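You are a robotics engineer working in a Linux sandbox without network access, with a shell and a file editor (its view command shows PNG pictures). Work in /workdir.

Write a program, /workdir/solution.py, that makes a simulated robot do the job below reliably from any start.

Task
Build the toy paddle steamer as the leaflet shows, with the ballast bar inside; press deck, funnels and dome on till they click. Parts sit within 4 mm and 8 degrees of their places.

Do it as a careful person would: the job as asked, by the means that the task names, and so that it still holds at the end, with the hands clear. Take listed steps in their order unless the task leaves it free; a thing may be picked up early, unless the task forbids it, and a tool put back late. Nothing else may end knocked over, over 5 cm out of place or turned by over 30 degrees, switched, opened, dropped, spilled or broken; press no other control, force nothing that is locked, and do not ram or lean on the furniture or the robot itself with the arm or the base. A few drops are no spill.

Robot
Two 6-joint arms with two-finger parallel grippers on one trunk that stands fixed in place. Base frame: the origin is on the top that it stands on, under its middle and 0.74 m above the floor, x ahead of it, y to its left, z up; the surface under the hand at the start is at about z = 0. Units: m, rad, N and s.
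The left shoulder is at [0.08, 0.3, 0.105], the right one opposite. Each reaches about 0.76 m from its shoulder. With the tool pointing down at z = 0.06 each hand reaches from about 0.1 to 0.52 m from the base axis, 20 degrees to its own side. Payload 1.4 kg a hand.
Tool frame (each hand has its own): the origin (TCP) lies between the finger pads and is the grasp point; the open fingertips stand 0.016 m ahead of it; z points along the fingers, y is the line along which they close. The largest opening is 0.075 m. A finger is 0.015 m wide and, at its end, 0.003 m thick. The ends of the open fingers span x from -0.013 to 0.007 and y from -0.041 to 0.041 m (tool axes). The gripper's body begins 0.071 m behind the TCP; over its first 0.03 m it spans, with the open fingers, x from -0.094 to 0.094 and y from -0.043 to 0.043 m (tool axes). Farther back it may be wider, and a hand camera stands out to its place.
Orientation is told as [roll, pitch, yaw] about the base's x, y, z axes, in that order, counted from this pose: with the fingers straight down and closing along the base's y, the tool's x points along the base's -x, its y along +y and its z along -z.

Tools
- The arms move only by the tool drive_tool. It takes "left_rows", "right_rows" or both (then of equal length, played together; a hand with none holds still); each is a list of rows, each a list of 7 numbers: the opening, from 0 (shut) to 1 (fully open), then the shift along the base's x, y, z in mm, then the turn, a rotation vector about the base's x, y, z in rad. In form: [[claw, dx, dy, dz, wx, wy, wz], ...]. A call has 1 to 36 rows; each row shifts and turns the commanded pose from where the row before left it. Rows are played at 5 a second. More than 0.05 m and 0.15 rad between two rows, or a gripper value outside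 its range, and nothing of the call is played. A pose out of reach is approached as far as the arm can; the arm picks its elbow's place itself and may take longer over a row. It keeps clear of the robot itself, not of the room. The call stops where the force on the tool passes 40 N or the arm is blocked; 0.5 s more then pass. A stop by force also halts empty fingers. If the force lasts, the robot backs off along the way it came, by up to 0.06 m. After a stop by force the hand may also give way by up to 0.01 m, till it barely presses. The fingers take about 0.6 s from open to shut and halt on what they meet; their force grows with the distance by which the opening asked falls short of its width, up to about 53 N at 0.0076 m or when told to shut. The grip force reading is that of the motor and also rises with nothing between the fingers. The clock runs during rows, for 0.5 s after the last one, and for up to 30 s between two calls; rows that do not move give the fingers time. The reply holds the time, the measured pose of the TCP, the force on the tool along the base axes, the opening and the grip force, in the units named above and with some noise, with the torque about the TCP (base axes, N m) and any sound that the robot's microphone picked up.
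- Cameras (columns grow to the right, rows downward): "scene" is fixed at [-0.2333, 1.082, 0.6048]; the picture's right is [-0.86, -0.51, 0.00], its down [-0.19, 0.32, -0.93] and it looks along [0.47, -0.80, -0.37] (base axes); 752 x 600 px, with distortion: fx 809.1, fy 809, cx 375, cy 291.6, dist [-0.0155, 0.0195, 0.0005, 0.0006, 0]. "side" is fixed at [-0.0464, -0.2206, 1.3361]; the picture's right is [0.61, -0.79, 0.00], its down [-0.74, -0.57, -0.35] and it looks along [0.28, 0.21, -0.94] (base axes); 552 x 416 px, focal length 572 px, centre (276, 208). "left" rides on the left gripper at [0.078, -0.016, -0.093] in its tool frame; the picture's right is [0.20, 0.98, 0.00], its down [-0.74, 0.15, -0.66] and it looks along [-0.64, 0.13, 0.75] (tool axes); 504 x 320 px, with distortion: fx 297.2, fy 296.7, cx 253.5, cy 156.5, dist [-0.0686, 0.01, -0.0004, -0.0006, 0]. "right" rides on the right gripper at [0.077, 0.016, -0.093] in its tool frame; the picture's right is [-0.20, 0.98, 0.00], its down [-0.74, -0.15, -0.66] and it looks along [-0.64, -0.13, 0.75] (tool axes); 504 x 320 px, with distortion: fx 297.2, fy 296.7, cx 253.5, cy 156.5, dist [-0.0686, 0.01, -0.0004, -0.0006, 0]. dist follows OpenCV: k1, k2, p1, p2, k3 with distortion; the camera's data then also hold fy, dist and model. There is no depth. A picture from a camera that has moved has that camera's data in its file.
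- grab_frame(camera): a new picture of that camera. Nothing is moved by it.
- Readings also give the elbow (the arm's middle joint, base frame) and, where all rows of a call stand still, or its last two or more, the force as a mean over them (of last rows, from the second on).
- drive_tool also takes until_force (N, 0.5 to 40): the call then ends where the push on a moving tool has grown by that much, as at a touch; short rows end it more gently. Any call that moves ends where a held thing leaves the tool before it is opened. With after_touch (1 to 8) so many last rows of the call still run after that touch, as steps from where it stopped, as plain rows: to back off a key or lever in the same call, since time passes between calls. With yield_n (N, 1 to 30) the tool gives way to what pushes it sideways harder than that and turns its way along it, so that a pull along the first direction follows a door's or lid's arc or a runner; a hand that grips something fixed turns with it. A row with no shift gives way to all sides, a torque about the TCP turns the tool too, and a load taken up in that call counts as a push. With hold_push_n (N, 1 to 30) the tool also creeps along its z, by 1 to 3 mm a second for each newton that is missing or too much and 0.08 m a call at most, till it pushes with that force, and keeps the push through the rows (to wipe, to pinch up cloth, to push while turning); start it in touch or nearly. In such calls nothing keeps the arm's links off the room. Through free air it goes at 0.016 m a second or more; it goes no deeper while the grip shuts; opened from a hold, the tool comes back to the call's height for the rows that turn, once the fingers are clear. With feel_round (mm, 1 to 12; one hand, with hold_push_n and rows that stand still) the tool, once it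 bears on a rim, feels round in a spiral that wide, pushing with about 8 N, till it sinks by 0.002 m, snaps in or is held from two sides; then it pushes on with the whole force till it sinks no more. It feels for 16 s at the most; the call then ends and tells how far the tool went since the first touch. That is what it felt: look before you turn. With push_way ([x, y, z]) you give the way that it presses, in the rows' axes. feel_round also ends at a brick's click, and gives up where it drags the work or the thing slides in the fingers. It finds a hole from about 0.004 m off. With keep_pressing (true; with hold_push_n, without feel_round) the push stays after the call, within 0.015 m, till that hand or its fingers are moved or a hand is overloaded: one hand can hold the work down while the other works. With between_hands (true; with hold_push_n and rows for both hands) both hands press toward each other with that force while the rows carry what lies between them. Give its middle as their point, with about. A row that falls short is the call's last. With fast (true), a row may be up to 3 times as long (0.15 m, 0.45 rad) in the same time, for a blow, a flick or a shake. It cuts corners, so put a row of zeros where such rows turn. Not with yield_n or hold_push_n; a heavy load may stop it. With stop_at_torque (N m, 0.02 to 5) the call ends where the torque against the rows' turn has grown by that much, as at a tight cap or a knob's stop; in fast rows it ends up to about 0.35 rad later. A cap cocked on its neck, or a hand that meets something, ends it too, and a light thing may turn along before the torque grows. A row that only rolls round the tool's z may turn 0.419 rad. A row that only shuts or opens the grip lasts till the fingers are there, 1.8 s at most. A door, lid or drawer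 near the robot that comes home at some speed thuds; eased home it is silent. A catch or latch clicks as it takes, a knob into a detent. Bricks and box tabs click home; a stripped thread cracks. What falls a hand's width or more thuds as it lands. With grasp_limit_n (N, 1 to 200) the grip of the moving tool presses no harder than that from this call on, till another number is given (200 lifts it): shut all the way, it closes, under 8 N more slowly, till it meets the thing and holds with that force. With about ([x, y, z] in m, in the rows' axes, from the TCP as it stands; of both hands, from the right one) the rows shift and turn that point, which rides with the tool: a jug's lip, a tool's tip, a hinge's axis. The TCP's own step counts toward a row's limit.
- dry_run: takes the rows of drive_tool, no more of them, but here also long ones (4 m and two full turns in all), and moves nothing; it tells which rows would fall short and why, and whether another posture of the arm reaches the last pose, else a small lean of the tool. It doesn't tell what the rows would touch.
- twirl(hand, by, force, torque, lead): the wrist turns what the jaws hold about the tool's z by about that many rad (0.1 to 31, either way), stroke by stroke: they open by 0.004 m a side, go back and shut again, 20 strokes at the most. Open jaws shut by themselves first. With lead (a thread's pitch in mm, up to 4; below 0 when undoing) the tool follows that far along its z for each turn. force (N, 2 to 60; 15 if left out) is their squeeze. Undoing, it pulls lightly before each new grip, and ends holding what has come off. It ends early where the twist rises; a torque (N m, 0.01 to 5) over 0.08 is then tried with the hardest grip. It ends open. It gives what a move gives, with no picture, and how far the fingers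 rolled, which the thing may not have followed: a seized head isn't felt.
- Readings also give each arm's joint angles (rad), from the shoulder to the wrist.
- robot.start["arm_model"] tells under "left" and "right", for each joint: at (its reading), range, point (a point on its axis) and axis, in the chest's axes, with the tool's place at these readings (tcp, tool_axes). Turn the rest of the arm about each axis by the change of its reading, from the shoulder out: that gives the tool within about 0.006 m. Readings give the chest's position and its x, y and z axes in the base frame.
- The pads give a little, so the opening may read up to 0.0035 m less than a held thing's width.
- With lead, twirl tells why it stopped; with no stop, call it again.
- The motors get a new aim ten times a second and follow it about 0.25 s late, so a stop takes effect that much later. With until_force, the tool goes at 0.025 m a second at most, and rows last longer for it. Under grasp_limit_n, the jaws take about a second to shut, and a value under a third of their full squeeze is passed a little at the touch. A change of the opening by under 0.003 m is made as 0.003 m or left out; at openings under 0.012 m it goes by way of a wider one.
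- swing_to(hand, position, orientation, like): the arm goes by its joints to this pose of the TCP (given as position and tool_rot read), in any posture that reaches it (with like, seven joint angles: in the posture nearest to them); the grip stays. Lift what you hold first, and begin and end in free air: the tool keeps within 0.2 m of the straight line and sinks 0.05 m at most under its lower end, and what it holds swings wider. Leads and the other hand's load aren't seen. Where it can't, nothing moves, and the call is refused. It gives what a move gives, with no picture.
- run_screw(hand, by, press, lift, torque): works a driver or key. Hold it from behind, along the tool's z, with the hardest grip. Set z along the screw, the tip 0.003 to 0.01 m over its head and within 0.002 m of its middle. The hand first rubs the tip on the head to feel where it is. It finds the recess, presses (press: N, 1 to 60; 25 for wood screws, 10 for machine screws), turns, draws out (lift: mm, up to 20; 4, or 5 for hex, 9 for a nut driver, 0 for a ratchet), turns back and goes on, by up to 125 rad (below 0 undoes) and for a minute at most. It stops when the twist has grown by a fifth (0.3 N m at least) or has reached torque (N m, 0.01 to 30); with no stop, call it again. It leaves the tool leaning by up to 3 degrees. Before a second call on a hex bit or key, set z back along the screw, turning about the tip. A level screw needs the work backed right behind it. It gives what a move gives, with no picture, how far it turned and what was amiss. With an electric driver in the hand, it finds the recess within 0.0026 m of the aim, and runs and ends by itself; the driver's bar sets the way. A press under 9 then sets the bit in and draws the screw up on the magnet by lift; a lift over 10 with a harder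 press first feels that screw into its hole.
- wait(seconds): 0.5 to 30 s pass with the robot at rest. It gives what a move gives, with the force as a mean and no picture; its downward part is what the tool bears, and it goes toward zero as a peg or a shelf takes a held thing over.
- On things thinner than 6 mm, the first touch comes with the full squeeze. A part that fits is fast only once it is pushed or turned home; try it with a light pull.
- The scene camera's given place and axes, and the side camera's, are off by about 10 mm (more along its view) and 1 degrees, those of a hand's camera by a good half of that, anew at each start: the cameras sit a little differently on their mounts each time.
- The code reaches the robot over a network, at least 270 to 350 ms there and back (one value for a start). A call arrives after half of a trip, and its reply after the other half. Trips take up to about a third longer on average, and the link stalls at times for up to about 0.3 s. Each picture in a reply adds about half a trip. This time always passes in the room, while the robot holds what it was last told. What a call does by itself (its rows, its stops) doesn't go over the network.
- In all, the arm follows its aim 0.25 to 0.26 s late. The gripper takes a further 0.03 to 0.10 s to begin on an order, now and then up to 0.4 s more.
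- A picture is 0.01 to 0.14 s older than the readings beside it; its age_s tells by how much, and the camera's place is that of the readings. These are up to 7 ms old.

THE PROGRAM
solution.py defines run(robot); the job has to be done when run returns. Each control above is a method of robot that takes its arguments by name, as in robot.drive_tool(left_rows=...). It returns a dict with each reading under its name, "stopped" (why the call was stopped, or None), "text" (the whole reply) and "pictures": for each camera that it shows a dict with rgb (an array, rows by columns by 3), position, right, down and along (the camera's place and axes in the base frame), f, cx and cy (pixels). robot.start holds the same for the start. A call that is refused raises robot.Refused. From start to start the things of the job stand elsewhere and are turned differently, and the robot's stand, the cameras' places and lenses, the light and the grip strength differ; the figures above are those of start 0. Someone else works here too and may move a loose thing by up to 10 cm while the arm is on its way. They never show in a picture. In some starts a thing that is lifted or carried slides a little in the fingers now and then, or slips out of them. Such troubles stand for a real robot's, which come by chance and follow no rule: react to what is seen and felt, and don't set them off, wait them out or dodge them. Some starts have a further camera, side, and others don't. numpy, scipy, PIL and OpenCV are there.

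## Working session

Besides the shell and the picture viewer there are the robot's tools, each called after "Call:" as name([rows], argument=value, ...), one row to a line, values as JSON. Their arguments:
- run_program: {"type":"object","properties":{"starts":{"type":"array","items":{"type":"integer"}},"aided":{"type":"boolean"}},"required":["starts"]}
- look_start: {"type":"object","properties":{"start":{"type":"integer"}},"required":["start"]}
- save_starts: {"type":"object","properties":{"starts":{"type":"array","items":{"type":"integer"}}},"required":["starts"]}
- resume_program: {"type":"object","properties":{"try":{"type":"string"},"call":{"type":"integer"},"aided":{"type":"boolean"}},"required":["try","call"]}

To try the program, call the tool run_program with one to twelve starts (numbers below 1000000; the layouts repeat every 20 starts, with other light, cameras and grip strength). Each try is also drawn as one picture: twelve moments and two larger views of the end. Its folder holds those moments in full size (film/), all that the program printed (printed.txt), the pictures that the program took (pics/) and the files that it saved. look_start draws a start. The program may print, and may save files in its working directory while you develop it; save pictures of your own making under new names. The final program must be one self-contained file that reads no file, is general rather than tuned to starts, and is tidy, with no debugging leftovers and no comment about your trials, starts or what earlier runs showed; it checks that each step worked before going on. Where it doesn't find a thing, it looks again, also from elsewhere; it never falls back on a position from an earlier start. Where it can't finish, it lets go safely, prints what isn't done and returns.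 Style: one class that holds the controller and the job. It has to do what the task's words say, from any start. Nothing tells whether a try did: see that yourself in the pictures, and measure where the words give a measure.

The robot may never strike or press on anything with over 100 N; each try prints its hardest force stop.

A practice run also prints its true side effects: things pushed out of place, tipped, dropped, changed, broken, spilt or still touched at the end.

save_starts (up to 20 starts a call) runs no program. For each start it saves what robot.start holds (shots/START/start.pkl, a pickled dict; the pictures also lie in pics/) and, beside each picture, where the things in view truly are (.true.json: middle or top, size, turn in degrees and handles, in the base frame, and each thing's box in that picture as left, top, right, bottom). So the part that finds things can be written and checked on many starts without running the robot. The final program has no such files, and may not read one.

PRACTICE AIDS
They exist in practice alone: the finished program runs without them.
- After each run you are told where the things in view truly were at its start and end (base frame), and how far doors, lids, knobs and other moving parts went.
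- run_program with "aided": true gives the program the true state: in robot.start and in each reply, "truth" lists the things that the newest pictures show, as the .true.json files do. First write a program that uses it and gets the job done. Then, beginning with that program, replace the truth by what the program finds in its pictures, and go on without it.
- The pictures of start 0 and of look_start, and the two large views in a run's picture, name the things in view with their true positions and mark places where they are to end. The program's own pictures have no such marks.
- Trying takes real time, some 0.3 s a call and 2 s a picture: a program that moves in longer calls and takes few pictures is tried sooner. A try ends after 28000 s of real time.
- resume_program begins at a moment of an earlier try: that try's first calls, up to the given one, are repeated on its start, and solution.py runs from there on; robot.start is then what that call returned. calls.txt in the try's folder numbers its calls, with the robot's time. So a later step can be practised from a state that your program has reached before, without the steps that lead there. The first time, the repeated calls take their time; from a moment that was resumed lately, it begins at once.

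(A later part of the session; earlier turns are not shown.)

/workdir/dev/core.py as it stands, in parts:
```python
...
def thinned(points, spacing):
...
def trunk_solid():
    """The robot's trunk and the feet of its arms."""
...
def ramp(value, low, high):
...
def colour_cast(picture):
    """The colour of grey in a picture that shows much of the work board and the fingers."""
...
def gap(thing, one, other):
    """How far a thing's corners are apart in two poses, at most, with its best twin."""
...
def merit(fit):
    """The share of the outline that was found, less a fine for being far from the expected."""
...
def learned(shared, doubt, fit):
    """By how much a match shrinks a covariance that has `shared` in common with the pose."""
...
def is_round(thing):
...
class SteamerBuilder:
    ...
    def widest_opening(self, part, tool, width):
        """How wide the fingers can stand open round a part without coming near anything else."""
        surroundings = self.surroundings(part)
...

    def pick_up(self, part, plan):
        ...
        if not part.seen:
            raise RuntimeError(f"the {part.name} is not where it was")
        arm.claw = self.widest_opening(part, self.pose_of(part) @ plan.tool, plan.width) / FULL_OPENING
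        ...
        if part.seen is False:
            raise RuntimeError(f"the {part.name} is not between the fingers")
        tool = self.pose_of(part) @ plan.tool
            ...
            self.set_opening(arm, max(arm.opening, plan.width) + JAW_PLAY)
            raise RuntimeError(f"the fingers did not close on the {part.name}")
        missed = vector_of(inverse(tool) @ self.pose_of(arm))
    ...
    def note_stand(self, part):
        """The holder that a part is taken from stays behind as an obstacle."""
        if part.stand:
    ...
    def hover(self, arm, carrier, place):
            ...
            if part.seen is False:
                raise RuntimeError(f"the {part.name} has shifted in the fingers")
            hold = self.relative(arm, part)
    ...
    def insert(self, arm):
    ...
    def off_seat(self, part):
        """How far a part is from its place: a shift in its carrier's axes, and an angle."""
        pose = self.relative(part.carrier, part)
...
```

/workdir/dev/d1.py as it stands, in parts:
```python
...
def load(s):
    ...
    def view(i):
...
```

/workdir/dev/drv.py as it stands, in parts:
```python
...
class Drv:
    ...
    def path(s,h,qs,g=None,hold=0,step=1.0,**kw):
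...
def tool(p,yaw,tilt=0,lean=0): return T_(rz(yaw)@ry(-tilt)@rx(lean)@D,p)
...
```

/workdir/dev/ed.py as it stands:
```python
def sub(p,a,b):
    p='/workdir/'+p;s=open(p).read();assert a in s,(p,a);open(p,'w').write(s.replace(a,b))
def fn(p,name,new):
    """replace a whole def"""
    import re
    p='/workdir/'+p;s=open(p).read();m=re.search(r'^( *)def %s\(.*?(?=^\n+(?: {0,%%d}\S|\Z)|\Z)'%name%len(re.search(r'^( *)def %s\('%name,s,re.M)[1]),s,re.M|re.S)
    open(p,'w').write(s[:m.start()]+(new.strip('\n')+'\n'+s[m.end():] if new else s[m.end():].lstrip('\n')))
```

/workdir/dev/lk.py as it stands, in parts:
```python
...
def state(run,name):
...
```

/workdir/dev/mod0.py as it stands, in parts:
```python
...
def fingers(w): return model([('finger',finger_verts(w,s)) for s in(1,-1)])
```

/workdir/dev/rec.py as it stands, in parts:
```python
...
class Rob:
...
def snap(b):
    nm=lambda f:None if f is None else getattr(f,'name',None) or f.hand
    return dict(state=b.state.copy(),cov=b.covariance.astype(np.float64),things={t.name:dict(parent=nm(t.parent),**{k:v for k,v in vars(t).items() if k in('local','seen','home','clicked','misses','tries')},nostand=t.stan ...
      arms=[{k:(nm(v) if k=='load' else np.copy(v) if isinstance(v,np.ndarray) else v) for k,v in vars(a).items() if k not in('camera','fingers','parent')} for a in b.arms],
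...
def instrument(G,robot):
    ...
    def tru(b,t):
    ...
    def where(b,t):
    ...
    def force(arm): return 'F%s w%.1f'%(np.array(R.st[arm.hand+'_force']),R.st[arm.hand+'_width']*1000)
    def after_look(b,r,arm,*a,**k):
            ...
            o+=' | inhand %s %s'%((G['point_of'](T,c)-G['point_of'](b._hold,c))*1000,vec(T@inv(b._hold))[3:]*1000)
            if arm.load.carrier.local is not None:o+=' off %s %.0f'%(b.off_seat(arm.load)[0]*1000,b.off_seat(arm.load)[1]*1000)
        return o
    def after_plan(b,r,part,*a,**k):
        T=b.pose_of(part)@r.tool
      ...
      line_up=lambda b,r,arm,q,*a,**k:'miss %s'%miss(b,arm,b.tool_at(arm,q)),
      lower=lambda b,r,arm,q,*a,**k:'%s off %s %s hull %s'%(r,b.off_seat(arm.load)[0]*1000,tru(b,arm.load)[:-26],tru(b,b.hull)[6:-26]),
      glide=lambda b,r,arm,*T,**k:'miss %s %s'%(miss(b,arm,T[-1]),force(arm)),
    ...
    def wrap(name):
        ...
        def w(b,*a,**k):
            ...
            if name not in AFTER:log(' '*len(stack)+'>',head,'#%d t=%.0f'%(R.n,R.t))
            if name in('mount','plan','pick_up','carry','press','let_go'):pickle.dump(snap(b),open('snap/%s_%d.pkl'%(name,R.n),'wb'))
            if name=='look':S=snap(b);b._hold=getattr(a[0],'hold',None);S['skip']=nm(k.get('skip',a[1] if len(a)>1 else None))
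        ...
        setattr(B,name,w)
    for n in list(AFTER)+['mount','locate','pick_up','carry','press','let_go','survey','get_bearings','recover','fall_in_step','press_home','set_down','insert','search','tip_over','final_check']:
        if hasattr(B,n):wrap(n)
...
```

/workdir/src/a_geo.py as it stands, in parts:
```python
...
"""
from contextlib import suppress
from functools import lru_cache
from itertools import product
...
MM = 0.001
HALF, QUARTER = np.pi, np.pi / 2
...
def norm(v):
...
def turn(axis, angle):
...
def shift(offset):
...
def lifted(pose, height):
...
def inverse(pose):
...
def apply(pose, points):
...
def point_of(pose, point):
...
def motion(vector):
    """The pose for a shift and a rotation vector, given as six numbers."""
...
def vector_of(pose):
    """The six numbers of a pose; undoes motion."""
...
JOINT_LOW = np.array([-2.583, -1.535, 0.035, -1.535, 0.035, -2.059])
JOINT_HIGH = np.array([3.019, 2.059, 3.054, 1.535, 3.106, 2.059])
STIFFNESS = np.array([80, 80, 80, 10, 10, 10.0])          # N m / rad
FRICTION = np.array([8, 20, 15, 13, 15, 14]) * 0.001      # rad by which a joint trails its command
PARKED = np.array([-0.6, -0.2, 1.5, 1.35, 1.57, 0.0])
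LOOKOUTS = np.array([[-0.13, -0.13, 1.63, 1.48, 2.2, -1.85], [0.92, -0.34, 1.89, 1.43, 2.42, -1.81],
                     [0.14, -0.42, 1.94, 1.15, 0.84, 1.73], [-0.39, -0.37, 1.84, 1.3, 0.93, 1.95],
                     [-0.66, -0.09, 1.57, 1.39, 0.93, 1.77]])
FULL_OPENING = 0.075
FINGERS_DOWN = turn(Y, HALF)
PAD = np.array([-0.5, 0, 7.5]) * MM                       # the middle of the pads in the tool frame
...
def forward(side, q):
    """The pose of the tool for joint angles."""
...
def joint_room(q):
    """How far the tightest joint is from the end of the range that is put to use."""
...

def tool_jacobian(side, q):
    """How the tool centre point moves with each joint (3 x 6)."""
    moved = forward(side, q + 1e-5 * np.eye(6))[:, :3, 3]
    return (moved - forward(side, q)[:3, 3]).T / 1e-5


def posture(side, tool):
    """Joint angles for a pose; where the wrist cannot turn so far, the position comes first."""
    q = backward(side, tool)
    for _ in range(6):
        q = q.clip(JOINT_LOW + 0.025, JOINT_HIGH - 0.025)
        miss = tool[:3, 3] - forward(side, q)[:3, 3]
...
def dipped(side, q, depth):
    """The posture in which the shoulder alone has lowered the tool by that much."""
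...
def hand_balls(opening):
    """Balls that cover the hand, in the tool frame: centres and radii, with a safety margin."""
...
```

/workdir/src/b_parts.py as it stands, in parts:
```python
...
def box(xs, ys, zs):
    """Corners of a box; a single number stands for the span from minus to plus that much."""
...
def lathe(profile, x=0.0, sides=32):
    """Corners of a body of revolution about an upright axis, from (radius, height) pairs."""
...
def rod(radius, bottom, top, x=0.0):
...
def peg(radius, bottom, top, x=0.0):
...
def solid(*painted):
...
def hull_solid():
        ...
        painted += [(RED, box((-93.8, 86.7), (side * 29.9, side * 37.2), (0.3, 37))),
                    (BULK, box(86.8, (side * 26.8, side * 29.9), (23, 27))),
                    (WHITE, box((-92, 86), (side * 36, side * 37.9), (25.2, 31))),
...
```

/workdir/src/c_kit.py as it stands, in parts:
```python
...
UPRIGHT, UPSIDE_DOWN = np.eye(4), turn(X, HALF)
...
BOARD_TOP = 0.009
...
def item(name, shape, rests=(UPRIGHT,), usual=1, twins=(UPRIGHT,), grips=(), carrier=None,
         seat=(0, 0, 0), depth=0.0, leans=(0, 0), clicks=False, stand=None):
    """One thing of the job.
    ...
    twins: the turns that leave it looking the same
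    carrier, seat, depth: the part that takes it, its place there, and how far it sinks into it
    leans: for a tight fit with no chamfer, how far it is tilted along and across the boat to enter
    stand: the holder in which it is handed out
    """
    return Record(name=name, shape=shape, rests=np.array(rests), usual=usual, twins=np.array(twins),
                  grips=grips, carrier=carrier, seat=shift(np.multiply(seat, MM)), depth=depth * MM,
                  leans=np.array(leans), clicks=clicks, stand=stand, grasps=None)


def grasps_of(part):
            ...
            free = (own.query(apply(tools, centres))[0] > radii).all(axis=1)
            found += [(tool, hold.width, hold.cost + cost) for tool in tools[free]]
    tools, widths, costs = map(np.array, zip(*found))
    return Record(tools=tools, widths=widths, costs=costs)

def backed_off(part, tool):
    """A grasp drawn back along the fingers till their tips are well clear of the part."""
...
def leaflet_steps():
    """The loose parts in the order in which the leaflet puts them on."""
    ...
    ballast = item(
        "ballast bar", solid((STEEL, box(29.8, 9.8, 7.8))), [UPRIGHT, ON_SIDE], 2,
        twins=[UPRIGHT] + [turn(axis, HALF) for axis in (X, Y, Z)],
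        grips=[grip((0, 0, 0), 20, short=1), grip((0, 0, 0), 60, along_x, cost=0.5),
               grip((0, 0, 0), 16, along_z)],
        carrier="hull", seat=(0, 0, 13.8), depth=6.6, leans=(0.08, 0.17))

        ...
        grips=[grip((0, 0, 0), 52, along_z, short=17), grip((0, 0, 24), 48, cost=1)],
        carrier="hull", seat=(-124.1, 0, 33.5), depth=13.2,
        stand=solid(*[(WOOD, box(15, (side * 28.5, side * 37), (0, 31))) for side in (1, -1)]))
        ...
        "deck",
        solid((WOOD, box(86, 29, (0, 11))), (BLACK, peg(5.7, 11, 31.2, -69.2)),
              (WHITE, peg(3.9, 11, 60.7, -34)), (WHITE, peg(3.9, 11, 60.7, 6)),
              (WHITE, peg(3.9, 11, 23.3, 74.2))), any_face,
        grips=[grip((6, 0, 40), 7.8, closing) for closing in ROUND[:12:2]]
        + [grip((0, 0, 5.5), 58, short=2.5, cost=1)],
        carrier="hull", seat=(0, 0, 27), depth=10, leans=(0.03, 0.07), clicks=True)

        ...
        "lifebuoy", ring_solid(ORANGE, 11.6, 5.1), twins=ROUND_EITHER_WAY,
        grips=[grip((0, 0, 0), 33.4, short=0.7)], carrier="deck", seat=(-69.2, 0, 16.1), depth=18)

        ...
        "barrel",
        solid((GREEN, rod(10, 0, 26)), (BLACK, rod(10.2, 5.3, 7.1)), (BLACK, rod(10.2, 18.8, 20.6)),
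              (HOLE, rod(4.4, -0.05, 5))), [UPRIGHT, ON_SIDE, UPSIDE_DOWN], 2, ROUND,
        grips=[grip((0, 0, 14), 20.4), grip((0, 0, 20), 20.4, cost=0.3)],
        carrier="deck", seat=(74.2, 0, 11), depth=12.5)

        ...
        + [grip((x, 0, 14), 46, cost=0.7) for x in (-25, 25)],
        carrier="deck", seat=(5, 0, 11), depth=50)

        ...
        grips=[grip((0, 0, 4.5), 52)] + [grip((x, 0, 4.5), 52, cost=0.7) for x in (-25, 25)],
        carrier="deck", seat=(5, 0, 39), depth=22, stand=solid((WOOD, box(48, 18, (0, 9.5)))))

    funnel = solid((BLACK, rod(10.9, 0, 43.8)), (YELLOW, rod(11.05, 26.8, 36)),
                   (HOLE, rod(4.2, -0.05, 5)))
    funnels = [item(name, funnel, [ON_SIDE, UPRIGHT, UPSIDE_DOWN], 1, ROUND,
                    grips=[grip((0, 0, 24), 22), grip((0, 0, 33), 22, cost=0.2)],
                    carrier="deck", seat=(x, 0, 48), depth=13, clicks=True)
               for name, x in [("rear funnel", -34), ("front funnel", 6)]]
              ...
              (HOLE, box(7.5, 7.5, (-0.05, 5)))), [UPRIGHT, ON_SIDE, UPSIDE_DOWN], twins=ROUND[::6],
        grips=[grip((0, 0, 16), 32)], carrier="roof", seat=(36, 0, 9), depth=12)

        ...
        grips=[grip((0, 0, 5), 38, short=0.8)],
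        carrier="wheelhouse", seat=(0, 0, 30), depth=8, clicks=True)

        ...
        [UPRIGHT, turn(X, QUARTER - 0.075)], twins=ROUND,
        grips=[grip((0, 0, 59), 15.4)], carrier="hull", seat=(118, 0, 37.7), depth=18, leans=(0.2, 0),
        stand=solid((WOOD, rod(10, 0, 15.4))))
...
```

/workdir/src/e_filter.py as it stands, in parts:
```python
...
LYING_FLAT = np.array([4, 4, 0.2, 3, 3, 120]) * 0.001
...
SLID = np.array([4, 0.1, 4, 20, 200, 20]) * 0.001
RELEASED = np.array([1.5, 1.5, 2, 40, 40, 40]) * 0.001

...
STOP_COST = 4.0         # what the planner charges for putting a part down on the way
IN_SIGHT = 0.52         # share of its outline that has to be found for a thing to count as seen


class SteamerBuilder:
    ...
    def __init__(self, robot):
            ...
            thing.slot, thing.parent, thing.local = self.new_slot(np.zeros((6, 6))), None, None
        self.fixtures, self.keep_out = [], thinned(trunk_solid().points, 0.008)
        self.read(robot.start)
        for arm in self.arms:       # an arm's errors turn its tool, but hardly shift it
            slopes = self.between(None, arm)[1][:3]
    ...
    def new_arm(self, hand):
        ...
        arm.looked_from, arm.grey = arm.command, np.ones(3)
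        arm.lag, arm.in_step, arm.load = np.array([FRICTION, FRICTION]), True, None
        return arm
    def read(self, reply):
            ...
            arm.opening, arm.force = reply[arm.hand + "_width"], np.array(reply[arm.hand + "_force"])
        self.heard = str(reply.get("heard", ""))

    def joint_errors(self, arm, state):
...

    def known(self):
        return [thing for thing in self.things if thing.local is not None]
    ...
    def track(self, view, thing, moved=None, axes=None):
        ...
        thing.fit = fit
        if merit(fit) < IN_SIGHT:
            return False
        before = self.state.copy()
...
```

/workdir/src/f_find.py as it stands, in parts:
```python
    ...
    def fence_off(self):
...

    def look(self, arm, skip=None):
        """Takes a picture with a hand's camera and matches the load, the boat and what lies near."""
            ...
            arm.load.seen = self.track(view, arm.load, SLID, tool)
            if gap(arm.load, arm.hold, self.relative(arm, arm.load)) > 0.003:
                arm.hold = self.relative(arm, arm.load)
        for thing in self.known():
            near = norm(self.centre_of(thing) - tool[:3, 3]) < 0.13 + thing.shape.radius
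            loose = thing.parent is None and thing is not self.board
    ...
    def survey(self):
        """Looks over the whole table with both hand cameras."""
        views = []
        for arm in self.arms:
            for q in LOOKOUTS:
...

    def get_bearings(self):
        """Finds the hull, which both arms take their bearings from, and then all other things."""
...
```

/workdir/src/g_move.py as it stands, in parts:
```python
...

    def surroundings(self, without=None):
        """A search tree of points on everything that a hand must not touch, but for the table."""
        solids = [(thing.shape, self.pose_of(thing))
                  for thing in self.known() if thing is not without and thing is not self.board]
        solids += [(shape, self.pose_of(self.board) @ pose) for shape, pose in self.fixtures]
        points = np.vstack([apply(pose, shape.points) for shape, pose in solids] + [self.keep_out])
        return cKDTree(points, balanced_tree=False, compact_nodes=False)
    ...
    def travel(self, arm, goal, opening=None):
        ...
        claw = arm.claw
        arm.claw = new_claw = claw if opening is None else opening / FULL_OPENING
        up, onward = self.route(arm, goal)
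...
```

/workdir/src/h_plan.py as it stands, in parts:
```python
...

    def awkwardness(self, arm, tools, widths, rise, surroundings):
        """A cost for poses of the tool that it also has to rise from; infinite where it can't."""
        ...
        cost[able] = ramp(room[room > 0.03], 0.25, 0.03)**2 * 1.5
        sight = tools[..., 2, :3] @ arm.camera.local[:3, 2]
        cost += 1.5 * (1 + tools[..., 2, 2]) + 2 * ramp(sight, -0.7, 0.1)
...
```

```bash
cd /workdir && cp -r src /tmp/src_015 && cd dev && python3 - <<'EOF'
from ed import *
# ---- geometry
sub('src/a_geo.py','''FRICTION = np.array([8, 20, 15, 13, 15, 14]) * 0.001      # rad by which a joint trails its command
''','''FRICTION = np.array([8, 21, 18, 15, 15, 14]) * 0.001      # rad by which a joint trails its command
SAG = np.array([0, 4, 3, 1, 0, 0]) * 0.001                # rad by which the arm's weight draws it on
PULSE_GAIN = np.array([2.4, 2.4, 2.4, 1.75, 1.75, 1.75])  # a short pull for each rad that it is to turn
JOINT_SETS = [3, 4, 5], [1, 3, 4, 5], [0, 1, 3, 4, 5], [0, 1, 2, 3, 4, 5]     # the deftest first
''')
fn('src/a_geo.py','tool_jacobian','''
def tool_jacobian(side, q):
    """How the tool centre point moves with each joint (3 x 6)."""
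    places = forward(side, q[..., None, :] + 1e-5 * np.eye(7, 6, -1))[..., :3, 3]
    return np.swapaxes(places[..., 1:, :] - places[..., :1, :], -1, -2) / 1e-5


def push_lead(side, q, force):
    """How far the joints are to be commanded ahead for the tool to push down with that force."""
    return -force * tool_jacobian(side, q)[..., 2, :] / STIFFNESS
''')
fn('src/a_geo.py','apart','''
def misses(side, q, goal, points, tolerance):
    """How far points that ride with the tool are from their goal, in units of the tolerance.

    Height is reckoned along the way on which the shoulder lowers the tool.
    """
    placed = apply(forward(side, goal), points)
    way = (apply(forward(side, dipped(side, goal, MM)), points) - placed).mean(axis=0)
    miss = apply(forward(side, q), points) - placed
    miss[..., :2] -= miss[..., 2:].mean(axis=-2, keepdims=True) * way[:2] / way[2]
    return miss / tolerance
''')
# ---- kit
sub('src/c_kit.py','''         seat=(0, 0, 0), depth=0.0, leans=(0, 0), clicks=False, stand=None):''','''         seat=(0, 0, 0), mouths=(0,), pressed_at=None, stand=None):''')
sub('src/c_kit.py','''    carrier, seat, depth: the part that takes it, its place there, and how far it sinks into it
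    leans: for a tight fit with no chamfer, how far it is tilted along and across the boat to enter
''','''    carrier, seat: the part that takes it, and its place there
    mouths: the heights above its seat at which it has to find its way into a fit
    pressed_at: for a part that has to click, where fingertips can press it down
''')
sub('src/c_kit.py','''                  grips=grips, carrier=carrier, seat=shift(np.multiply(seat, MM)), depth=depth * MM,
                  leans=np.array(leans), clicks=clicks, stand=stand, grasps=None)''','''                  grips=grips, carrier=carrier, seat=shift(np.multiply(seat, MM)),
                  mouths=np.multiply(mouths, MM), clicks=pressed_at is not None,
                  pressed_at=np.multiply(pressed_at or 0, MM), stand=stand,
                  grasps=None, clicked=False, tries=0, failed_grasps=[])''')
fn('src/c_kit.py','grip','''
def grip(centre, width, closing=UPRIGHT, short=0.0, cost=0.0, seats=True):
    """The jaws close along the y axis of `closing`, with the pads `short` mm before `centre`.

    `seats` is false for a grip that only serves to move the part to a better spot.
    """
    return Record(frame=shift(np.multiply(centre, MM)) @ closing, width=width * MM,
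                  short=short * MM, cost=cost, seats=seats)
''')
sub('src/c_kit.py','''            found += [(tool, hold.width, hold.cost + cost) for tool in tools[free]]
    tools, widths, costs = map(np.array, zip(*found))
    return Record(tools=tools, widths=widths, costs=costs)''','''            found += [(tool, hold.width, hold.cost + cost, hold.seats) for tool in tools[free]]
    tools, widths, costs, seats = map(np.array, zip(*found))
    return Record(tools=tools, widths=widths, costs=costs, seats=seats)''')
fn('src/c_kit.py','way_in','')
sub('src/c_kit.py','box(29.8, 9.8, 7.8)','box(29.1, 9.45, 7.6)')
sub('src/c_kit.py','grip((0, 0, 0), 60, along_x, cost=0.5),','grip((0, 0, 0), 60, along_x, cost=0.5, seats=False),')
sub('src/c_kit.py','depth=6.6, leans=(0.08, 0.17))','mouths=[6.2])')
sub('src/c_kit.py','depth=13.2,','mouths=[33, 13.2],')
sub('src/c_kit.py','peg(5.7, 11, 31.2,','peg(5.7, 11, 31.7,')
sub('src/c_kit.py','11, 60.7,','11, 61.2,')
sub('src/c_kit.py','11, 23.3,','11, 24.1,')
sub('src/c_kit.py','seat=(0, 0, 27), depth=10, leans=(0.03, 0.07), clicks=True)','seat=(0, 0, 29), mouths=[8], pressed_at=(6, 0, 11))')
sub('src/b_parts.py','(side * 26.8, side * 29.9), (23, 27))','(side * 26.8, side * 29.9), (25, 29))')
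sub('src/c_kit.py','seat=(-69.2, 0, 16.1), depth=18)','seat=(-69.2, 0, 16.1), mouths=[19])')
sub('src/c_kit.py','''solid((GREEN, rod(10, 0, 26)), (BLACK, rod(10.2, 5.3, 7.1)), (BLACK, rod(10.2, 18.8, 20.6)),
              (HOLE, rod(4.4, -0.05, 5))),''','''solid((GREEN, lathe([(9.4, 0), (10.35, 4.4), (10.35, 21.6), (9.4, 26)])),
              (BLACK, rod(10.55, 4.9, 6.9)), (BLACK, rod(10.55, 19.1, 21.1)),
              (HOLE, rod(4.4, -0.05, 5))),''')
sub('src/c_kit.py','depth=12.5)','mouths=[12.5])')
sub('src/c_kit.py','depth=50)','mouths=[49.5])')
sub('src/c_kit.py','depth=22,','mouths=[21.5],')
sub('src/c_kit.py','''                   (HOLE, rod(4.2, -0.05, 5)))''','''                   (HOLE, rod(4.2, -0.05, 5)), (HOLE, rod(6.9, 38, 43.85)))''')
sub('src/c_kit.py','depth=13, clicks=True)','mouths=[12.5], pressed_at=(0, 0, 43.8))')
sub('src/c_kit.py','depth=12)','mouths=[11.5])')
sub('src/c_kit.py','depth=8, clicks=True)','mouths=[7.5], pressed_at=(0, 0, 16))')
sub('src/c_kit.py','depth=18, leans=(0.2, 0),','mouths=[18],')
EOF
grep -n "depth" ../src/c_kit.py ../src/h_plan.py; cat ../runs/015_start0/printed.txt | head -20; cat ../shots/0/*.true.json 2>/dev/null | head -0; ls ../shots | head -50 | tr '\n' ' '
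```

```text
../src/h_plan.py:54:        seating = self.grasp_costs(part, self.seat_of(part), part.depth + 0.005, surroundings).min(axis=1)
ion.py", line 1628, in insert
    raise RuntimeError(f"the {part.name} does not go into its place")
RuntimeError: the mast does not go into its place

calls 749 real 2802 cpu 109 sim 1721.7
0 1 10 11 12 13 14 15 16 17 18 19 2 3 4 5 6 7 8 9 
```

```bash
cd /workdir/dev && python3 - <<'EOF'
from ed import *
sub('src/c_kit.py','mouths=(0,), pressed_at=None,','mouths=(0,), play=1.3, covers=None, pressed_at=None,')
sub('src/c_kit.py','''    pressed_at: for a part that has to click, where fingertips can press it down
''','''    play: how far off to the side it may be there
    covers: the part that it shuts in
    pressed_at: for a part that has to click, where one of two fingertips can press it down
''')
sub('src/c_kit.py','''                  mouths=np.multiply(mouths, MM), clicks=pressed_at is not None,
                  pressed_at=np.multiply(pressed_at or 0, MM), stand=stand,
                  grasps=None, clicked=False, tries=0, failed_grasps=[])''','''                  mouths=np.multiply(mouths, MM), play=play * MM, covers=covers, stand=stand,
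                  clicks=pressed_at is not None, pressed_at=np.multiply(pressed_at or 0, MM),
                  members=[name], grasps=None, failed_grasps=[], clicked=False, presses=0, tries=0)''')
sub('src/c_kit.py','mouths=[33, 13.2],','mouths=[33, 13.2], play=0.8,')
sub('src/c_kit.py','mouths=[8], pressed_at=(6, 0, 11))','mouths=[8], play=0.8, covers="ballast bar",\n        pressed_at=(6, 15, 11))')
sub('src/c_kit.py','mouths=[21.5], stand','mouths=[21.5], covers="cabin",\n        stand')
sub('src/c_kit.py','mouths=[12.5], pressed_at=(0, 0, 43.8))','mouths=[12.5], covers="roof",\n                    pressed_at=(0, 7.5, 43.8))')
sub('src/c_kit.py','pressed_at=(0, 0, 16))','pressed_at=(0, 7, 16))')
sub('src/c_kit.py','mouths=[18],','mouths=[18], play=0.5,')

# ---- filter
sub('src/e_filter.py','''RELEASED =''','''TOUCHED = np.array([0.4, 0.4, 0, 0, 0, 3]) * 0.001
RELEASED =''')
sub('src/e_filter.py','''IN_SIGHT = 0.52         # share of its outline that has to be found for a thing to count as seen
''','''HOVER = 0.006           # how far above its place a part is lined up
IN_SIGHT = 0.52         # share of its outline that has to be found for a thing to be recognised
STILL_THERE = 0.42      # the same for a thing that is just where it is expected
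MOST_TAPS = 16          # how often a part is tapped on its place before it is gripped anew
MOST_TRIES = 12         # how often work on one part is taken up before the job is given up
''')
sub('src/e_filter.py','''        self.fixtures, self.keep_out = [], thinned(trunk_solid().points, 0.008)
''','''        self.fixtures, self.keep_out = [], thinned(trunk_solid().points, 0.008)
        self.at_work = self.parts[0]
''')
sub('src/e_filter.py','np.array([FRICTION, FRICTION]), True, None','np.array([FRICTION - SAG, FRICTION + SAG]), True, None')
sub('src/e_filter.py','''        self.heard = str(reply.get("heard", ""))
''','''        for sound in re.findall("snap|click|pop", str(reply.get("heard"))):
            self.at_work.clicked = self.at_work.clicks and sound != "pop"
''')
sub('src/a_geo.py','from contextlib import suppress\n','import re\nfrom contextlib import suppress\n')
fn('src/e_filter.py','scene','''
    def solids(self, without=None):
        """The shapes and poses of all that is known to stand on the board or the table."""
        left_out = [self.board.name, *getattr(without, "members", [])]
        return ([(thing.shape, self.pose_of(thing)) for thing in self.known() if thing.name not in left_out]
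                + [(shape, self.pose_of(self.board) @ pose) for shape, pose in self.fixtures])

    def scene(self, view, without=None):
        """The solids in a view with their poses in the camera's frame."""
        solids = [(shape, inverse(view.camera) @ pose) for shape, pose in self.solids(without)]
        return solids if without is view.arm.fingers else solids + [view.fingers]
''')
sub('src/e_filter.py','''        if merit(fit) < IN_SIGHT:
            return False''','''        if merit(fit) < STILL_THERE:
            return False''')
sub('src/e_filter.py','''    def known(self):''','''    def settle(self, part):
        """Takes into account that a part in its seat lies level and at the seat's height."""
        up = np.outer(part.seat[2, :3], part.seat[2, :3])
        seated = Record(information=block_diag(up / 0.0004**2, (np.eye(3) - up) / 0.005**2))
        shared = self.covariance[:, part.slot]
        self.covariance = self.covariance - learned(shared, shared[part.slot], seated)
        self.state -= self.covariance[:, part.slot] @ seated.information @ self.state[part.slot]

    def known(self):''')

# ---- finding
sub('src/f_find.py','''            if gap(arm.load, arm.hold, self.relative(arm, arm.load)) > 0.003:
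                arm.hold = self.relative(arm, arm.load)''','''            hold = self.relative(arm, arm.load)
            if arm.load.seen and (arm.load.fit.surprise > 8 or gap(arm.load, arm.hold, hold) > 0.003):
                arm.hold = hold''')
sub('src/f_find.py','''        """Looks over the whole table with both hand cameras."""
        views = []
        for arm in self.arms:''','''        """Looks over the whole table with the cameras of the free hands."""
        views = []
        for arm in self.free_arms():''')
sub('src/f_find.py','''    def look(self, arm, skip=None):''','''    def free_arms(self):
        return [arm for arm in self.arms if not arm.load]

    def look(self, arm, skip=None):''')
fn('src/f_find.py','get_bearings','''
    def find_boat(self, views):
        """Looks for the hull, with all that is on it, anywhere on the board; tells whether it is there."""
        aboard = [part for part in self.parts if self.aboard(part)]
        placed = [(self.hull, np.eye(4))] + [(part, self.relative(self.hull, part)) for part in aboard]
        boat = item("boat", solid(*[(piece.paint, apply(pose, piece.corners) / MM)
                                    for thing, pose in placed for piece in thing.shape.pieces]))
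        boat.members = [thing.name for thing, _ in placed]
        found = self.recognise(boat, views, boat.rests, self.within_reach)
        if not found or found[0].share < STILL_THERE:
            return False
        pose = found[0].pose
        pose = shift([*pose[:2, 3], BOARD_TOP]) @ turn(Z, np.arctan2(pose[1, 0], pose[0, 0]))
        self.put(self.hull, None, pose, LYING_FLAT * [5, 5, 0.5, 0.1, 0.1, 1])
        return True

    def find_parts(self, views):
        """Notes where the views show the loose parts, the brightly painted ones first."""
        for part in sorted(self.parts, key=lambda part: part.shape.pieces[0].paint):
            if part.parent is None:
                for guess in self.recognise(part, views, part.rests[:part.usual], self.within_reach)[:1]:
                    self.put(part, None, guess.pose, guess.deviations)

    def first_views(self, lookouts):
        """Pictures from high up, taken while nothing is known about the table."""
        views = []
        for arm in self.arms:
            self.follow(arm, [LOOKOUTS[2]])
            arm.grey = colour_cast(self.robot.grab_frame(camera=arm.hand)["pictures"][arm.hand])
            for q in lookouts:
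                self.follow(arm, [q])
                views.append(self.look(arm))
                views[-1].error = FIRST_VIEW_ERROR
            self.follow(arm, [PARKED])
        return views

    def get_bearings(self):
        """Finds the hull, which both arms take their bearings from, and then all other things."""
        for arm in self.arms:
            self.track(self.new_view(arm, self.robot.start["pictures"][arm.hand]), arm.fingers)
        for arm in self.arms:
            arm.claw = 0.002 / FULL_OPENING
            self.follow(arm, [PARKED])
        if not any(self.find_boat(self.first_views(LOOKOUTS[some])) for some in ([2, 1], [0, 3, 4])):
            raise RuntimeError("the hull is nowhere to be seen")
        for arm in self.arms:
            self.travel(arm, LOOKOUTS[2])
            views = [self.look(arm)]
            for _ in range(2):
                self.view_from_side(self.hull, [arm], views)
        views = self.survey()
        self.find_furniture(views)
        self.find_parts(views)
        self.fence_off()
''')

# ---- moving
fn('src/g_move.py','line_up','''
    def slack(self, arm):
        """The command under which no joint is pulled either way."""
        return arm.q + (arm.lag[0] - arm.lag[1]) / 2

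    def nudge(self, arm, step):
        """Turns joints by small angles, and learns how hard they stick.

        Under a steady pull a joint sticks and then jumps; a short pull moves it more finely.
        """
        goal, slack = arm.q + step, self.slack(arm)
        pulled = slack + np.sign(step) * arm.lag.mean(axis=0)
        if np.abs(step).max() < 0.012:
            self.drive(arm, [slack, *[pulled + PULSE_GAIN * step] * 2, slack], rest=0)
        else:
            shares = np.linspace(1, 0, int(np.abs(step).max() / 0.02) + 3)**1.3
            self.drive(arm, pulled + np.outer(1 - shares, step), rest=2)
        joints = (step < 0).astype(int), np.arange(6)
        short = np.clip(np.sign(step) * (goal - arm.q), -0.005, 0.005)
        arm.lag[joints] = np.clip(arm.lag[joints] + 0.7 * short, 0.2 * FRICTION, 2.2 * FRICTION)

    def line_up(self, arm, goal, points, tolerance):
        """Nudges the joints till no point that rides with the tool is off its goal by the tolerance."""
        for leniency in np.linspace(1, 1.7, 8):
            around = misses(arm.side, arm.q + 1e-5 * np.eye(7, 6, -1), goal, points, tolerance)
            miss, slopes = around[0], (around[1:] - around[0]).reshape(6, -1) / 1e-5
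            if norm(miss).max() < leniency:
                return
            if leniency > 1.25 and norm(miss.mean(axis=0) * tolerance) > 0.004:
                raise RuntimeError(f"something is in the way of the {arm.hand} hand")
            for joints in JOINT_SETS:
                step, some = np.zeros(6), slopes[joints]
                step[joints] = np.linalg.solve(some @ some.T + 400 * np.eye(len(joints)), -some @ miss.ravel())
                step = (arm.q + step).clip(JOINT_LOW + 0.02, JOINT_HIGH - 0.02) - arm.q
                step[np.abs(slopes).max(axis=1) * np.abs(step) < 0.4] = 0
                if norm(miss + (step @ slopes).reshape(-1, 3)).max() < 0.8 * leniency:
                    break
            self.nudge(arm, step)

    def sink(self, arm, level=0.0):
        """Lowers the tool gently, with the shoulder alone; tells whether it gets down to a level."""
        stride = 0.006
        while stride < 0.01 and self.pose_of(arm)[2, 3] > level:
            height, command = forward(arm.side, arm.q)[2, 3], self.slack(arm)
            command[1] = dipped(arm.side, arm.q, stride)[1] + arm.lag[0, 1]
            self.drive(arm, np.linspace(arm.command, command, 4)[1:])
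            if height - forward(arm.side, arm.q)[2, 3] < 0.0012:
                stride += 0.003
        return self.pose_of(arm)[2, 3] <= level
''')
fn('src/g_move.py','surroundings','''
    def surroundings(self, without=None):
        """A search tree of points on everything that a hand must not touch, but for the table."""
        points = [apply(pose, shape.points) for shape, pose in self.solids(without)]
        return cKDTree(np.vstack(points + [self.keep_out]), balanced_tree=False, compact_nodes=False)
''')
sub('src/g_move.py','claw if opening is None else opening / FULL_OPENING','claw if opening is None or arm.load else opening / FULL_OPENING')

# ---- planning
sub('src/h_plan.py','def awkwardness(self, arm, tools, widths, rise, surroundings):','def awkwardness(self, arm, tools, widths, rise, surroundings, pressing=False):')
sub('src/h_plan.py','''        sight = tools''','''        if pressing:
            q = self.readings_for(arm, tools[able])
            cost[able] += 2 * ramp(joint_room(q + push_lead(arm.side, q, 25)), 0, -0.2)
        sight = tools''')
fn('src/h_plan.py','grasp_costs','''
    def grasp_costs(self, part, pose, rise, surroundings=None, pressing=False):
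        """The cost of holding a part at a pose, for each arm, twin and grasp."""
        tools = (pose @ part.twins)[:, None] @ part.grasps.tools
        costs = np.array([self.awkwardness(arm, tools, part.grasps.widths, rise, surroundings, pressing)
                          for arm in self.arms]) + part.grasps.costs / 2
        for failed in part.failed_grasps:
            alike = ramp((tools[..., :3, :3] * failed[:3, :3]).sum(axis=(-2, -1)), 2.5, 3)
            costs += 1.5 * alike * (norm(tools[..., :3, 3] - failed[:3, 3]) < 0.02)
        return costs
''')
sub('src/h_plan.py','''        seating = self.grasp_costs(part, self.seat_of(part), part.depth + 0.005, surroundings).min(axis=1)
''','''        seating = self.grasp_costs(part, self.seat_of(part), part.mouths[0] + HOVER, surroundings, part.clicks)
        seating = np.where(part.grasps.seats, seating.min(axis=1), np.inf)
''')
EOF
cat > ../src/i_job.py <<'EOF'
    # -----------------------------------------------------------------------------------------
    # Handling a part
    # -----------------------------------------------------------------------------------------

    def widest_opening(self, part, tool, width):
        """How wide the fingers can stand open round a part without coming near anything else."""
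        surroundings = self.surroundings(part)
        for play in np.linspace(2.6, 1, 5) * JAW_PLAY:
            opening = min(round(width + play, 3), FULL_OPENING)
            centres, radii = hand_balls(opening)
            placed = apply(tool, centres)
            if (np.minimum(surroundings.query(placed)[0] - 0.004, self.height_of(placed)) > radii).all():
                break
        return opening

    def approach(self, arm, part, tool, opening):
        """Brings the open fingers to a pose on a part, with a look from above and one from close by."""
        clear = backed_off(part, tool)
        self.travel(arm, self.posture_for(arm, self.pose_of(part) @ clear))
        self.look(arm)
        if not part.seen:
            raise RuntimeError(f"the {part.name} is not where it was")
        arm.claw = opening / FULL_OPENING
        self.glide(arm, self.pose_of(part) @ clear)
        arm.way_out = self.pose_of(arm)
        self.glide(arm, self.pose_of(part) @ tool @ shift([0, 0, -0.003]), stride=0.003)
        self.look(arm)
        if part.seen is False:
            raise RuntimeError(f"the {part.name} is not between the fingers")
        tips = PAD + np.outer([-0.5, 0.5], [0, opening, 0])
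        self.line_up(arm, self.posture_for(arm, self.pose_of(part) @ tool), tips, 0.001)

    def withdraw(self, arm):
        """Takes the open fingers back along their own length."""
        way_out, arm.way_out = arm.way_out, None
        if way_out is not None:
            self.glide(arm, way_out, stride=0.004)

    def pick_up(self, part, plan):
        """Grips a part, checks the grip by its width, and lifts it."""
        arm, tool = plan.arm, self.pose_of(part) @ plan.tool
        part.failed_grasps.append(tool)     # it has failed if the part is planned for here again
        self.approach(arm, part, plan.tool, self.widest_opening(part, tool, plan.width))
        self.set_opening(arm, 0)
        if not -0.0036 < arm.opening - plan.width < 0.002:
            self.set_opening(arm, max(arm.opening, plan.width) + JAW_PLAY)
            raise RuntimeError(f"the fingers did not close on the {part.name}")
        missed = vector_of(inverse(plan.tool) @ self.relative(part, arm))
        arm.hold = inverse(plan.tool @ motion(missed * [1, 0, 1, 0, 1, 0]))
        arm.load, arm.way_out, arm.mishaps, arm.taken_from = part, None, 0, self.pose_of(part)
        self.note_stand(part)
        self.put(part, arm, self.pose_of(arm) @ arm.hold, IN_HAND, tool)
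        self.glide(arm, lifted(self.pose_of(arm), max(part.mouths[0] + HOVER, 0.025)), stride=0.003)

    def note_stand(self, part):
        """The holder that a part is taken from stays behind as an obstacle."""
        if part.stand:
            pose = self.pose_of(part) @ inverse(part.rests[0])
            place = shift([*pose[:2, 3], BOARD_TOP]) @ turn(Z, np.arctan2(-pose[0, 1], pose[1, 1]))
            self.fixtures.append((part.stand, inverse(self.pose_of(self.board)) @ place))
            part.stand = None

    def carry(self, arm, carrier, places):
        """Takes the load to well above the place that suits the arm best, and gives that place."""
        part = arm.load
        places, surroundings = (places[:, None] @ part.twins).reshape(-1, 4, 4), self.surroundings(part)
        tools = self.pose_of(carrier) @ places @ inverse(arm.hold)
        widths = np.full(len(tools), round(arm.opening, 3))
        low, high = (0, part.mouths[0]) if carrier else (0.002, 0.002)
        costs = self.awkwardness(arm, lifted(tools, low), widths, high, surroundings, carrier and part.clicks)
        if np.isinf(costs.min()):
            raise RuntimeError(f"the {part.name} cannot be put down the way it is held")
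        above = lifted(tools[costs.argmin()], high + np.arange(0.016, 0.07, 0.004))
        room = np.minimum(self.clearance(arm, above, surroundings), 0.008)
        self.travel(arm, self.posture_for(arm, above[room.argmax()]))
        return places[costs.argmin()]

    def hover(self, arm, carrier, place, play):
        """Lines the load up by sight just above a place on a carrier; its foot counts the most.

        Only the shoulder is left to move for the last millimetres, which keeps the aim.
        """
        part, tolerance = arm.load, np.array([0.1 * MM + 0.35 * play] * 2 + [HOVER / 2])
        for leniency in (1.2, 1.3, 1.5, 1.8, 2.2, np.inf):
            self.look(arm)
            if carrier and part.seen is False:
                raise RuntimeError(f"the {part.name} has shifted in the fingers")
            if carrier and not (carrier.seen or self.hull.seen):
                raise RuntimeError("the boat is not where it was")
            pose = self.pose_of(carrier) @ place
            tool, corners = pose @ self.relative(part, arm), apply(pose, part.shape.corners)
            corners[:, 2] -= 0.75 * (corners[:, 2] - corners[:, 2].min())
            points, goal = apply(inverse(tool), corners), dipped(arm.side, self.posture_for(arm, tool), -HOVER)
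            if norm(misses(arm.side, arm.q, goal, points, tolerance)).max() < leniency:
                return
            self.line_up(arm, goal, points, tolerance)

    def foot_error(self, part, place):
        """How far the middle of a part's foot is beside a place, and its highest corner above it."""
        placed = apply(place, part.shape.corners)
        errors = apply(self.relative(part.carrier, part), part.shape.corners) - placed
        errors = errors[placed[:, 2] < placed[:, 2].min() + MM]
        return np.r_[errors[:, :2].mean(axis=0), errors[:, 2].max()]

    def enter(self, arm, seat, height):
        """Taps the load on a mouth above its seat, here and there, till it goes in.

        Each tap that fails rules out the spots around it.  It also shows by how much the camera
        misjudges the height, and so the distance along its line of sight.
        """
        part, mouth = arm.load, lifted(seat, height)
        spots = part.play * np.mgrid[-5:5.1:0.25, -5:5.1:0.25, 0:1].reshape(3, -1).T
        open_yet, aim, biases = np.ones(len(spots)), np.zeros(3), [np.zeros(3)]
        for _ in range(MOST_TAPS):
            self.hover(arm, part.carrier, shift(aim) @ mouth, part.play)
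            above = self.pose_of(arm)
            level = (self.pose_of(part.carrier) @ mouth @ self.relative(part, arm))[2, 3]
            entered = self.sink(arm, level - min(0.45 * height, 0.004))
            if entered and height > part.mouths[-1]:
                return
            if entered:
                self.bottom_out(arm, level - height)
            self.unsettle(self.hull, TOUCHED)
            self.look(arm)
            if entered and self.foot_error(part, seat)[2] < max(0.003 + 0.002 * part.clicks, 0.4 * height):
                return
            error = self.foot_error(part, mouth)
            sight = mouth[:3, 3] - self.relative(part.carrier, arm.camera)[:3, 3]
            biases.append(sight / min(sight[2], -0.05) * np.clip(error[2], -0.003, 0.003) * [1, 1, 0])
            open_yet *= 1 - 0.9 * np.exp(-0.5 * (norm((spots - error)[:, :2]) / part.play)**2)
            aim = spots[np.argmax(open_yet / (1 + (norm(spots - np.mean(biases, axis=0)) / 0.0015)**2)**2)]
            self.glide(arm, above, stride=0.003)
        raise RuntimeError(f"the {part.name} does not go into its place")

    def bottom_out(self, arm, level):
        """Slides the load straight down to about a level of the tool, and on till it rests."""
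        left = self.pose_of(arm)[2, 3] - level
        if left > 0.004:
            self.glide(arm, lifted(self.pose_of(arm), -left), stride=0.0025)
        self.sink(arm, level - 0.004)

    def set_down(self, arm, poses):
        """Puts the load on the board, in the pose that suits the arm best."""
        self.hover(arm, None, self.carry(arm, None, poses), 0.005)
        self.sink(arm)
        self.let_go(arm)

    def press(self, arm, part):
        """Pushes straight down, harder and harder, till the part clicks or the fingers slide."""
        slack, height = self.slack(arm), self.pose_of(arm)[2, 3]
        for push in range(15, 51, 5):
            if part.clicked or norm(arm.force) > 33 or self.pose_of(arm)[2, 3] < height - 0.008:
                break
            self.drive(arm, [slack + push_lead(arm.side, arm.q, push)], pace=0.15, grasp_limit_n=200)
        self.drive(arm, [self.slack(arm)], pace=0.3)

    def let_go(self, arm):
        part, pose = arm.load, self.pose_of(arm.load)
        self.drive(arm, [self.slack(arm)], pace=0.1)
        arm.load, arm.way_out = None, pose @ backed_off(part, self.relative(part, arm))
        self.put(part, None, pose, LYING_ANYHOW)
        self.set_opening(arm, arm.opening + JAW_PLAY)
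        self.withdraw(arm)

    def press_home(self, part):
        """Presses a part that lies in its place down with the fingertips."""
        heading, tilt = np.mgrid[0:2 * HALF:HALF / 12, -0.8:0.81:0.1].reshape(2, -1)
        tools = turn(Z, heading) @ turn(Y, tilt) @ FINGERS_DOWN
        touch = np.where(tools[:, 2, :1] < 0.1, [5.9, 0, 13.7], [-6.8, 0, 12.4]) * MM
        tools = lifted(shift(part.pressed_at * [1, 0, 1]) @ tools @ shift(-touch), 0.004)
        widths, surroundings = np.full(len(tools), 2 * part.pressed_at[1]), self.surroundings()
        costs = np.array([self.awkwardness(arm, self.pose_of(part) @ tools, widths, HOVER, surroundings, True)
                          for arm in self.arms]) + self.tried_before(part, self.pose_of(part) @ tools)
        if np.isinf(costs.min()):
            raise RuntimeError(f"no hand can press on the {part.name}")
        arm, tool = self.arms[costs.min(axis=1).argmin()], tools[costs.min(axis=0).argmin()]
        part.failed_grasps.append(self.pose_of(part) @ tool)
        self.approach(arm, part, tool, widths[0])
        self.sink(arm)
        part.presses += 1
        self.press(arm, part)
        self.withdraw(arm)
        self.inspect(part, arm)

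    # -----------------------------------------------------------------------------------------
    # The job
    # -----------------------------------------------------------------------------------------

    def seat_of(self, part):
        return self.pose_of(part.carrier) @ part.seat

    def off_seat(self, part):
        """How far a part is from its place: a shift in its carrier's axes, and an angle."""
        pose = self.relative(part.carrier, part)
        turns = inverse(part.seat @ part.twins) @ pose
        angles = norm(vector_of(turns)[:, 3:])
        angle = np.arccos(min(turns[:, 2, 2].max(), 1)) if is_round(part) else angles.min()
        return point_of(pose - part.seat, part.shape.centre), angle

    def inspect(self, part, arm):
        """Looks at a part that was put on, from two sides; it counts as loose unless it sits in its place."""
        self.put(part, part.carrier, self.seat_of(part), RELEASED)
        self.unsettle(self.hull, TOUCHED)
        views = [self.look(arm)]
        sightings = int(bool(part.seen))
        while sightings < 2 and len(views) < 5:
            self.view_from_side(part, [arm], views)
            sightings += bool(part.seen)
            if part.seen is False and not part.clicked:
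                self.put(part, part.carrier, self.seat_of(part), LYING_ANYHOW)
                sightings = int(bool(self.track(views[-1], part)))
        offset, angle = self.off_seat(part)
        if not part.clicked and (sightings < 2 or norm(offset) > 0.0035 or angle > 0.11):
            self.put(part, None, self.pose_of(part), LYING_ANYHOW)

    def put_on(self, arm):
        """Takes the load to its seat, presses it if it has to click, lets go and looks at it."""
        part = arm.load
        seat = self.carry(arm, part.carrier, part.seat[None])
        for height in part.mouths:
            self.enter(arm, seat, height)
        if part.clicks:
            self.press(arm, part)
        self.let_go(arm)
        self.inspect(part, arm)

    def mount(self, part):
        """Brings a part from wherever it is to its seat, or to a stop on the way there."""
        if part.parent is None:
            self.locate(part)
            plan = self.plan(part)
            self.pick_up(part, plan)
            if plan.stop is not None:
                self.set_down(plan.arm, plan.stop[None])
        for arm in self.arms:
            if arm.load is part:
                self.put_on(arm)
        if self.aboard(part) and not self.done(part):
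            self.press_home(part)
        if self.done(part):
            self.settle(part)

    def done(self, part):
        """A part that stays silent under three of the hardest presses can be pressed no further."""
        return self.aboard(part) and (part.clicked or not part.clicks or part.presses >= 3)

    def undone(self):
        return [part for part in self.parts if not self.done(part)]

    def check_boat(self):
        """Looks the boat over from several sides, and has a close look at what seems out of place."""
        aboard = [part for part in self.parts if self.aboard(part)]
        held_down = [name for part in aboard for name in (part.carrier.name, part.covers)]
        views, doubts = [], np.zeros(len(aboard))
        for _ in range(4):
            self.view_from_side(self.hull, self.free_arms(), views)
            if self.hull.seen:
                doubts += [{None: 0, True: -1, False: 2}[part.seen] for part in aboard]
            elif not self.find_boat(self.survey()):
                raise RuntimeError("the boat is nowhere to be seen")
        for part, doubt in zip(aboard, doubts):
            if doubt > 0 and not part.clicked and part.name not in held_down:
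                self.inspect(part, self.viewpoint(part, self.free_arms(), [])[0])

    def put_aside(self, arm):
        stops = self.stops_for(arm.load, self.surroundings(arm.load))
        self.set_down(arm, np.array(stops + [arm.taken_from]))

    def clear_off(self):
        """Parks the arms, and notices a load that has fallen out of the fingers."""
        for arm in self.arms:
            if arm.load:
                self.set_opening(arm, 0)
            if arm.load and arm.opening < 0.003:
                part, pose, arm.load = arm.load, self.pose_of(arm.load), None
                fall = self.height_of(apply(pose, part.shape.corners)).min()
                self.put(part, None, lifted(pose, -fall), LYING_ANYHOW)
            self.withdraw(arm)
            self.travel(arm, PARKED)

    def recover(self):
        """After a mishap, finds out anew how things stand; a grip that has failed twice is given up."""
        self.clear_off()
        self.check_boat()
        if self.at_work.tries % 3 == 0:
            self.find_parts(self.survey())
        for arm in self.arms:
            arm.mishaps += 1
            if arm.load and (arm.mishaps > 1 or arm.load is not self.undone()[0]):
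                self.put_aside(arm)

    def work(self):
        """Puts the parts on in the leaflet's order, till all are on or one has failed too often."""
        mishap = False
        while self.undone() and self.undone()[0].tries < MOST_TRIES:
            try:
                self.undone()[0].tries += 1
                if mishap:
                    self.recover()
                self.at_work, mishap = self.undone()[0], False
                self.mount(self.at_work)
                if not self.undone():
                    self.check_boat()
            except (RuntimeError, self.robot.Refused) as trouble:
                print(f"Mishap: {trouble}")
                mishap = True

    def build(self):
        try:
            self.get_bearings()
            self.work()
        except (RuntimeError, self.robot.Refused) as trouble:
            print(f"Giving up: {trouble}")
        for arm in self.arms:
            with suppress(RuntimeError, self.robot.Refused):
                self.clear_off()
                if arm.load:
                    self.put_aside(arm)
                    self.clear_off()
        left = [part.name for part in self.parts if not self.aboard(part) or part.clicks != part.clicked]
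        print("Not on, or not heard to click: " + ", ".join(left) if left else "The steamer is built.")


def run(robot):
    SteamerBuilder(robot).build()
EOF
python3 - <<'EOF'
from ed import *
fn('src/h_plan.py','grasp_costs','''
    def tried_before(self, part, tools):
        """A cost for poses of the tool that are like one that has failed on this part."""
        return sum(1.5 * ramp((tools[..., :3, :3] * failed[:3, :3]).sum(axis=(-2, -1)), 2.5, 3)
                   * (norm(tools[..., :3, 3] - failed[:3, 3]) < 0.02) for failed in part.failed_grasps)

    def grasp_costs(self, part, pose, rise, surroundings=None, pressing=False):
        """The cost of holding a part at a pose, for each arm, twin and grasp."""
        tools = (pose @ part.twins)[:, None] @ part.grasps.tools
        costs = [self.awkwardness(arm, tools, part.grasps.widths, rise, surroundings, pressing)
                 for arm in self.arms]
        return costs + part.grasps.costs / 2 + self.tried_before(part, tools)
''')
sub('src/e_filter.py','''        arm.lag, arm.in_step, arm.load = np.array([FRICTION - SAG, FRICTION + SAG]), True, None
''','''        arm.lag, arm.in_step = np.array([FRICTION - SAG, FRICTION + SAG]), True
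        arm.load, arm.way_out, arm.mishaps = None, None, 0
''')
sub('dev/rec.py',"('local','seen','home','clicked','misses','tries')","('local','seen','clicked','presses','tries','failed_grasps')")
sub('dev/rec.py',"""      lower=lambda b,r,arm,q,*a,**k:'%s off %s %s hull %s'%(r,b.off_seat(arm.load)[0]*1000,tru(b,arm.load)[:-26],tru(b,b.hull)[6:-26]),""",
"""      sink=lambda b,r,arm,level=0:'%s left %.1f %s'%(r,(b.pose_of(arm)[2,3]-level)*1000,force(arm)),
      find_boat=lambda b,r,*a:'%s %s'%(r,where(b,b.hull)),""")
sub('dev/rec.py',"""o+=' off %s %.0f'%(b.off_seat(arm.load)[0]*1000,b.off_seat(arm.load)[1]*1000)""","""o+=' off %s %.0f'%(b.off_seat(arm.load)[0]*1000,b.off_seat(arm.load)[1]*1000)
            if stack[-1:]==['enter']:o+='\\n      TAP '+tru(b,arm.load)+' hull '+tru(b,b.hull)[6:]""")
sub('dev/rec.py',"'set_down','insert','search','tip_over','final_check'","'set_down','enter','check_boat','put_aside','clear_off','find_parts'")
sub('dev/rec.py',"if name in('mount','plan','pick_up','carry','press','let_go')","if name in('mount','plan','pick_up','carry','press','let_go','recover')")
EOF
cat > tail_ins.py <<'EOF'


def run(robot):
    import sys, pickle
    sys.path.insert(0, '/workdir/dev')
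    import rec
    b, go = rec.instrument(globals(), robot)
    def test(b):
        b.get_bearings(); rng = np.random.default_rng(1)
        for part, n in ((b.parts[0], 3), (b.parts[-1], 4)):
            b.at_work = part
            for _ in range(4):
                b.locate(part); plan = b.plan(part); b.pick_up(part, plan)
                if plan.stop is None: break
                b.set_down(plan.arm, plan.stop[None])
            arm = plan.arm; res = []
            for k in range(n):
                seat = b.carry(arm, part.carrier, part.seat[None]); n0 = b.robot.n
                try: b.enter(arm, seat, part.mouths[0]); res.append(b.robot.n - n0)
                except RuntimeError: res.append(None)
                if k < n - 1: b.glide(arm, lifted(b.pose_of(arm), 0.012 + part.mouths[0]), stride=0.003)
            print(part.name, res)
            b.let_go(arm); b.inspect(part, arm)
    go(test)
EOF
sh mk.sh dev/tail_ins.py; cd ..; python3 -c "import solution; print(len(solution.leaflet_steps()))"; sed -n '/def joint_errors/,/^$/p' src/e_filter.py
```

```text
12
    def joint_errors(self, arm, state):
        """How far the joints truly are from their readings."""
        pulled = np.clip((arm.command - arm.q) / FRICTION, -1, 1)
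        return (state[..., arm.offset] + state[..., arm.play]
                - pulled * (BACKLASH + state[..., arm.backlash]))
```

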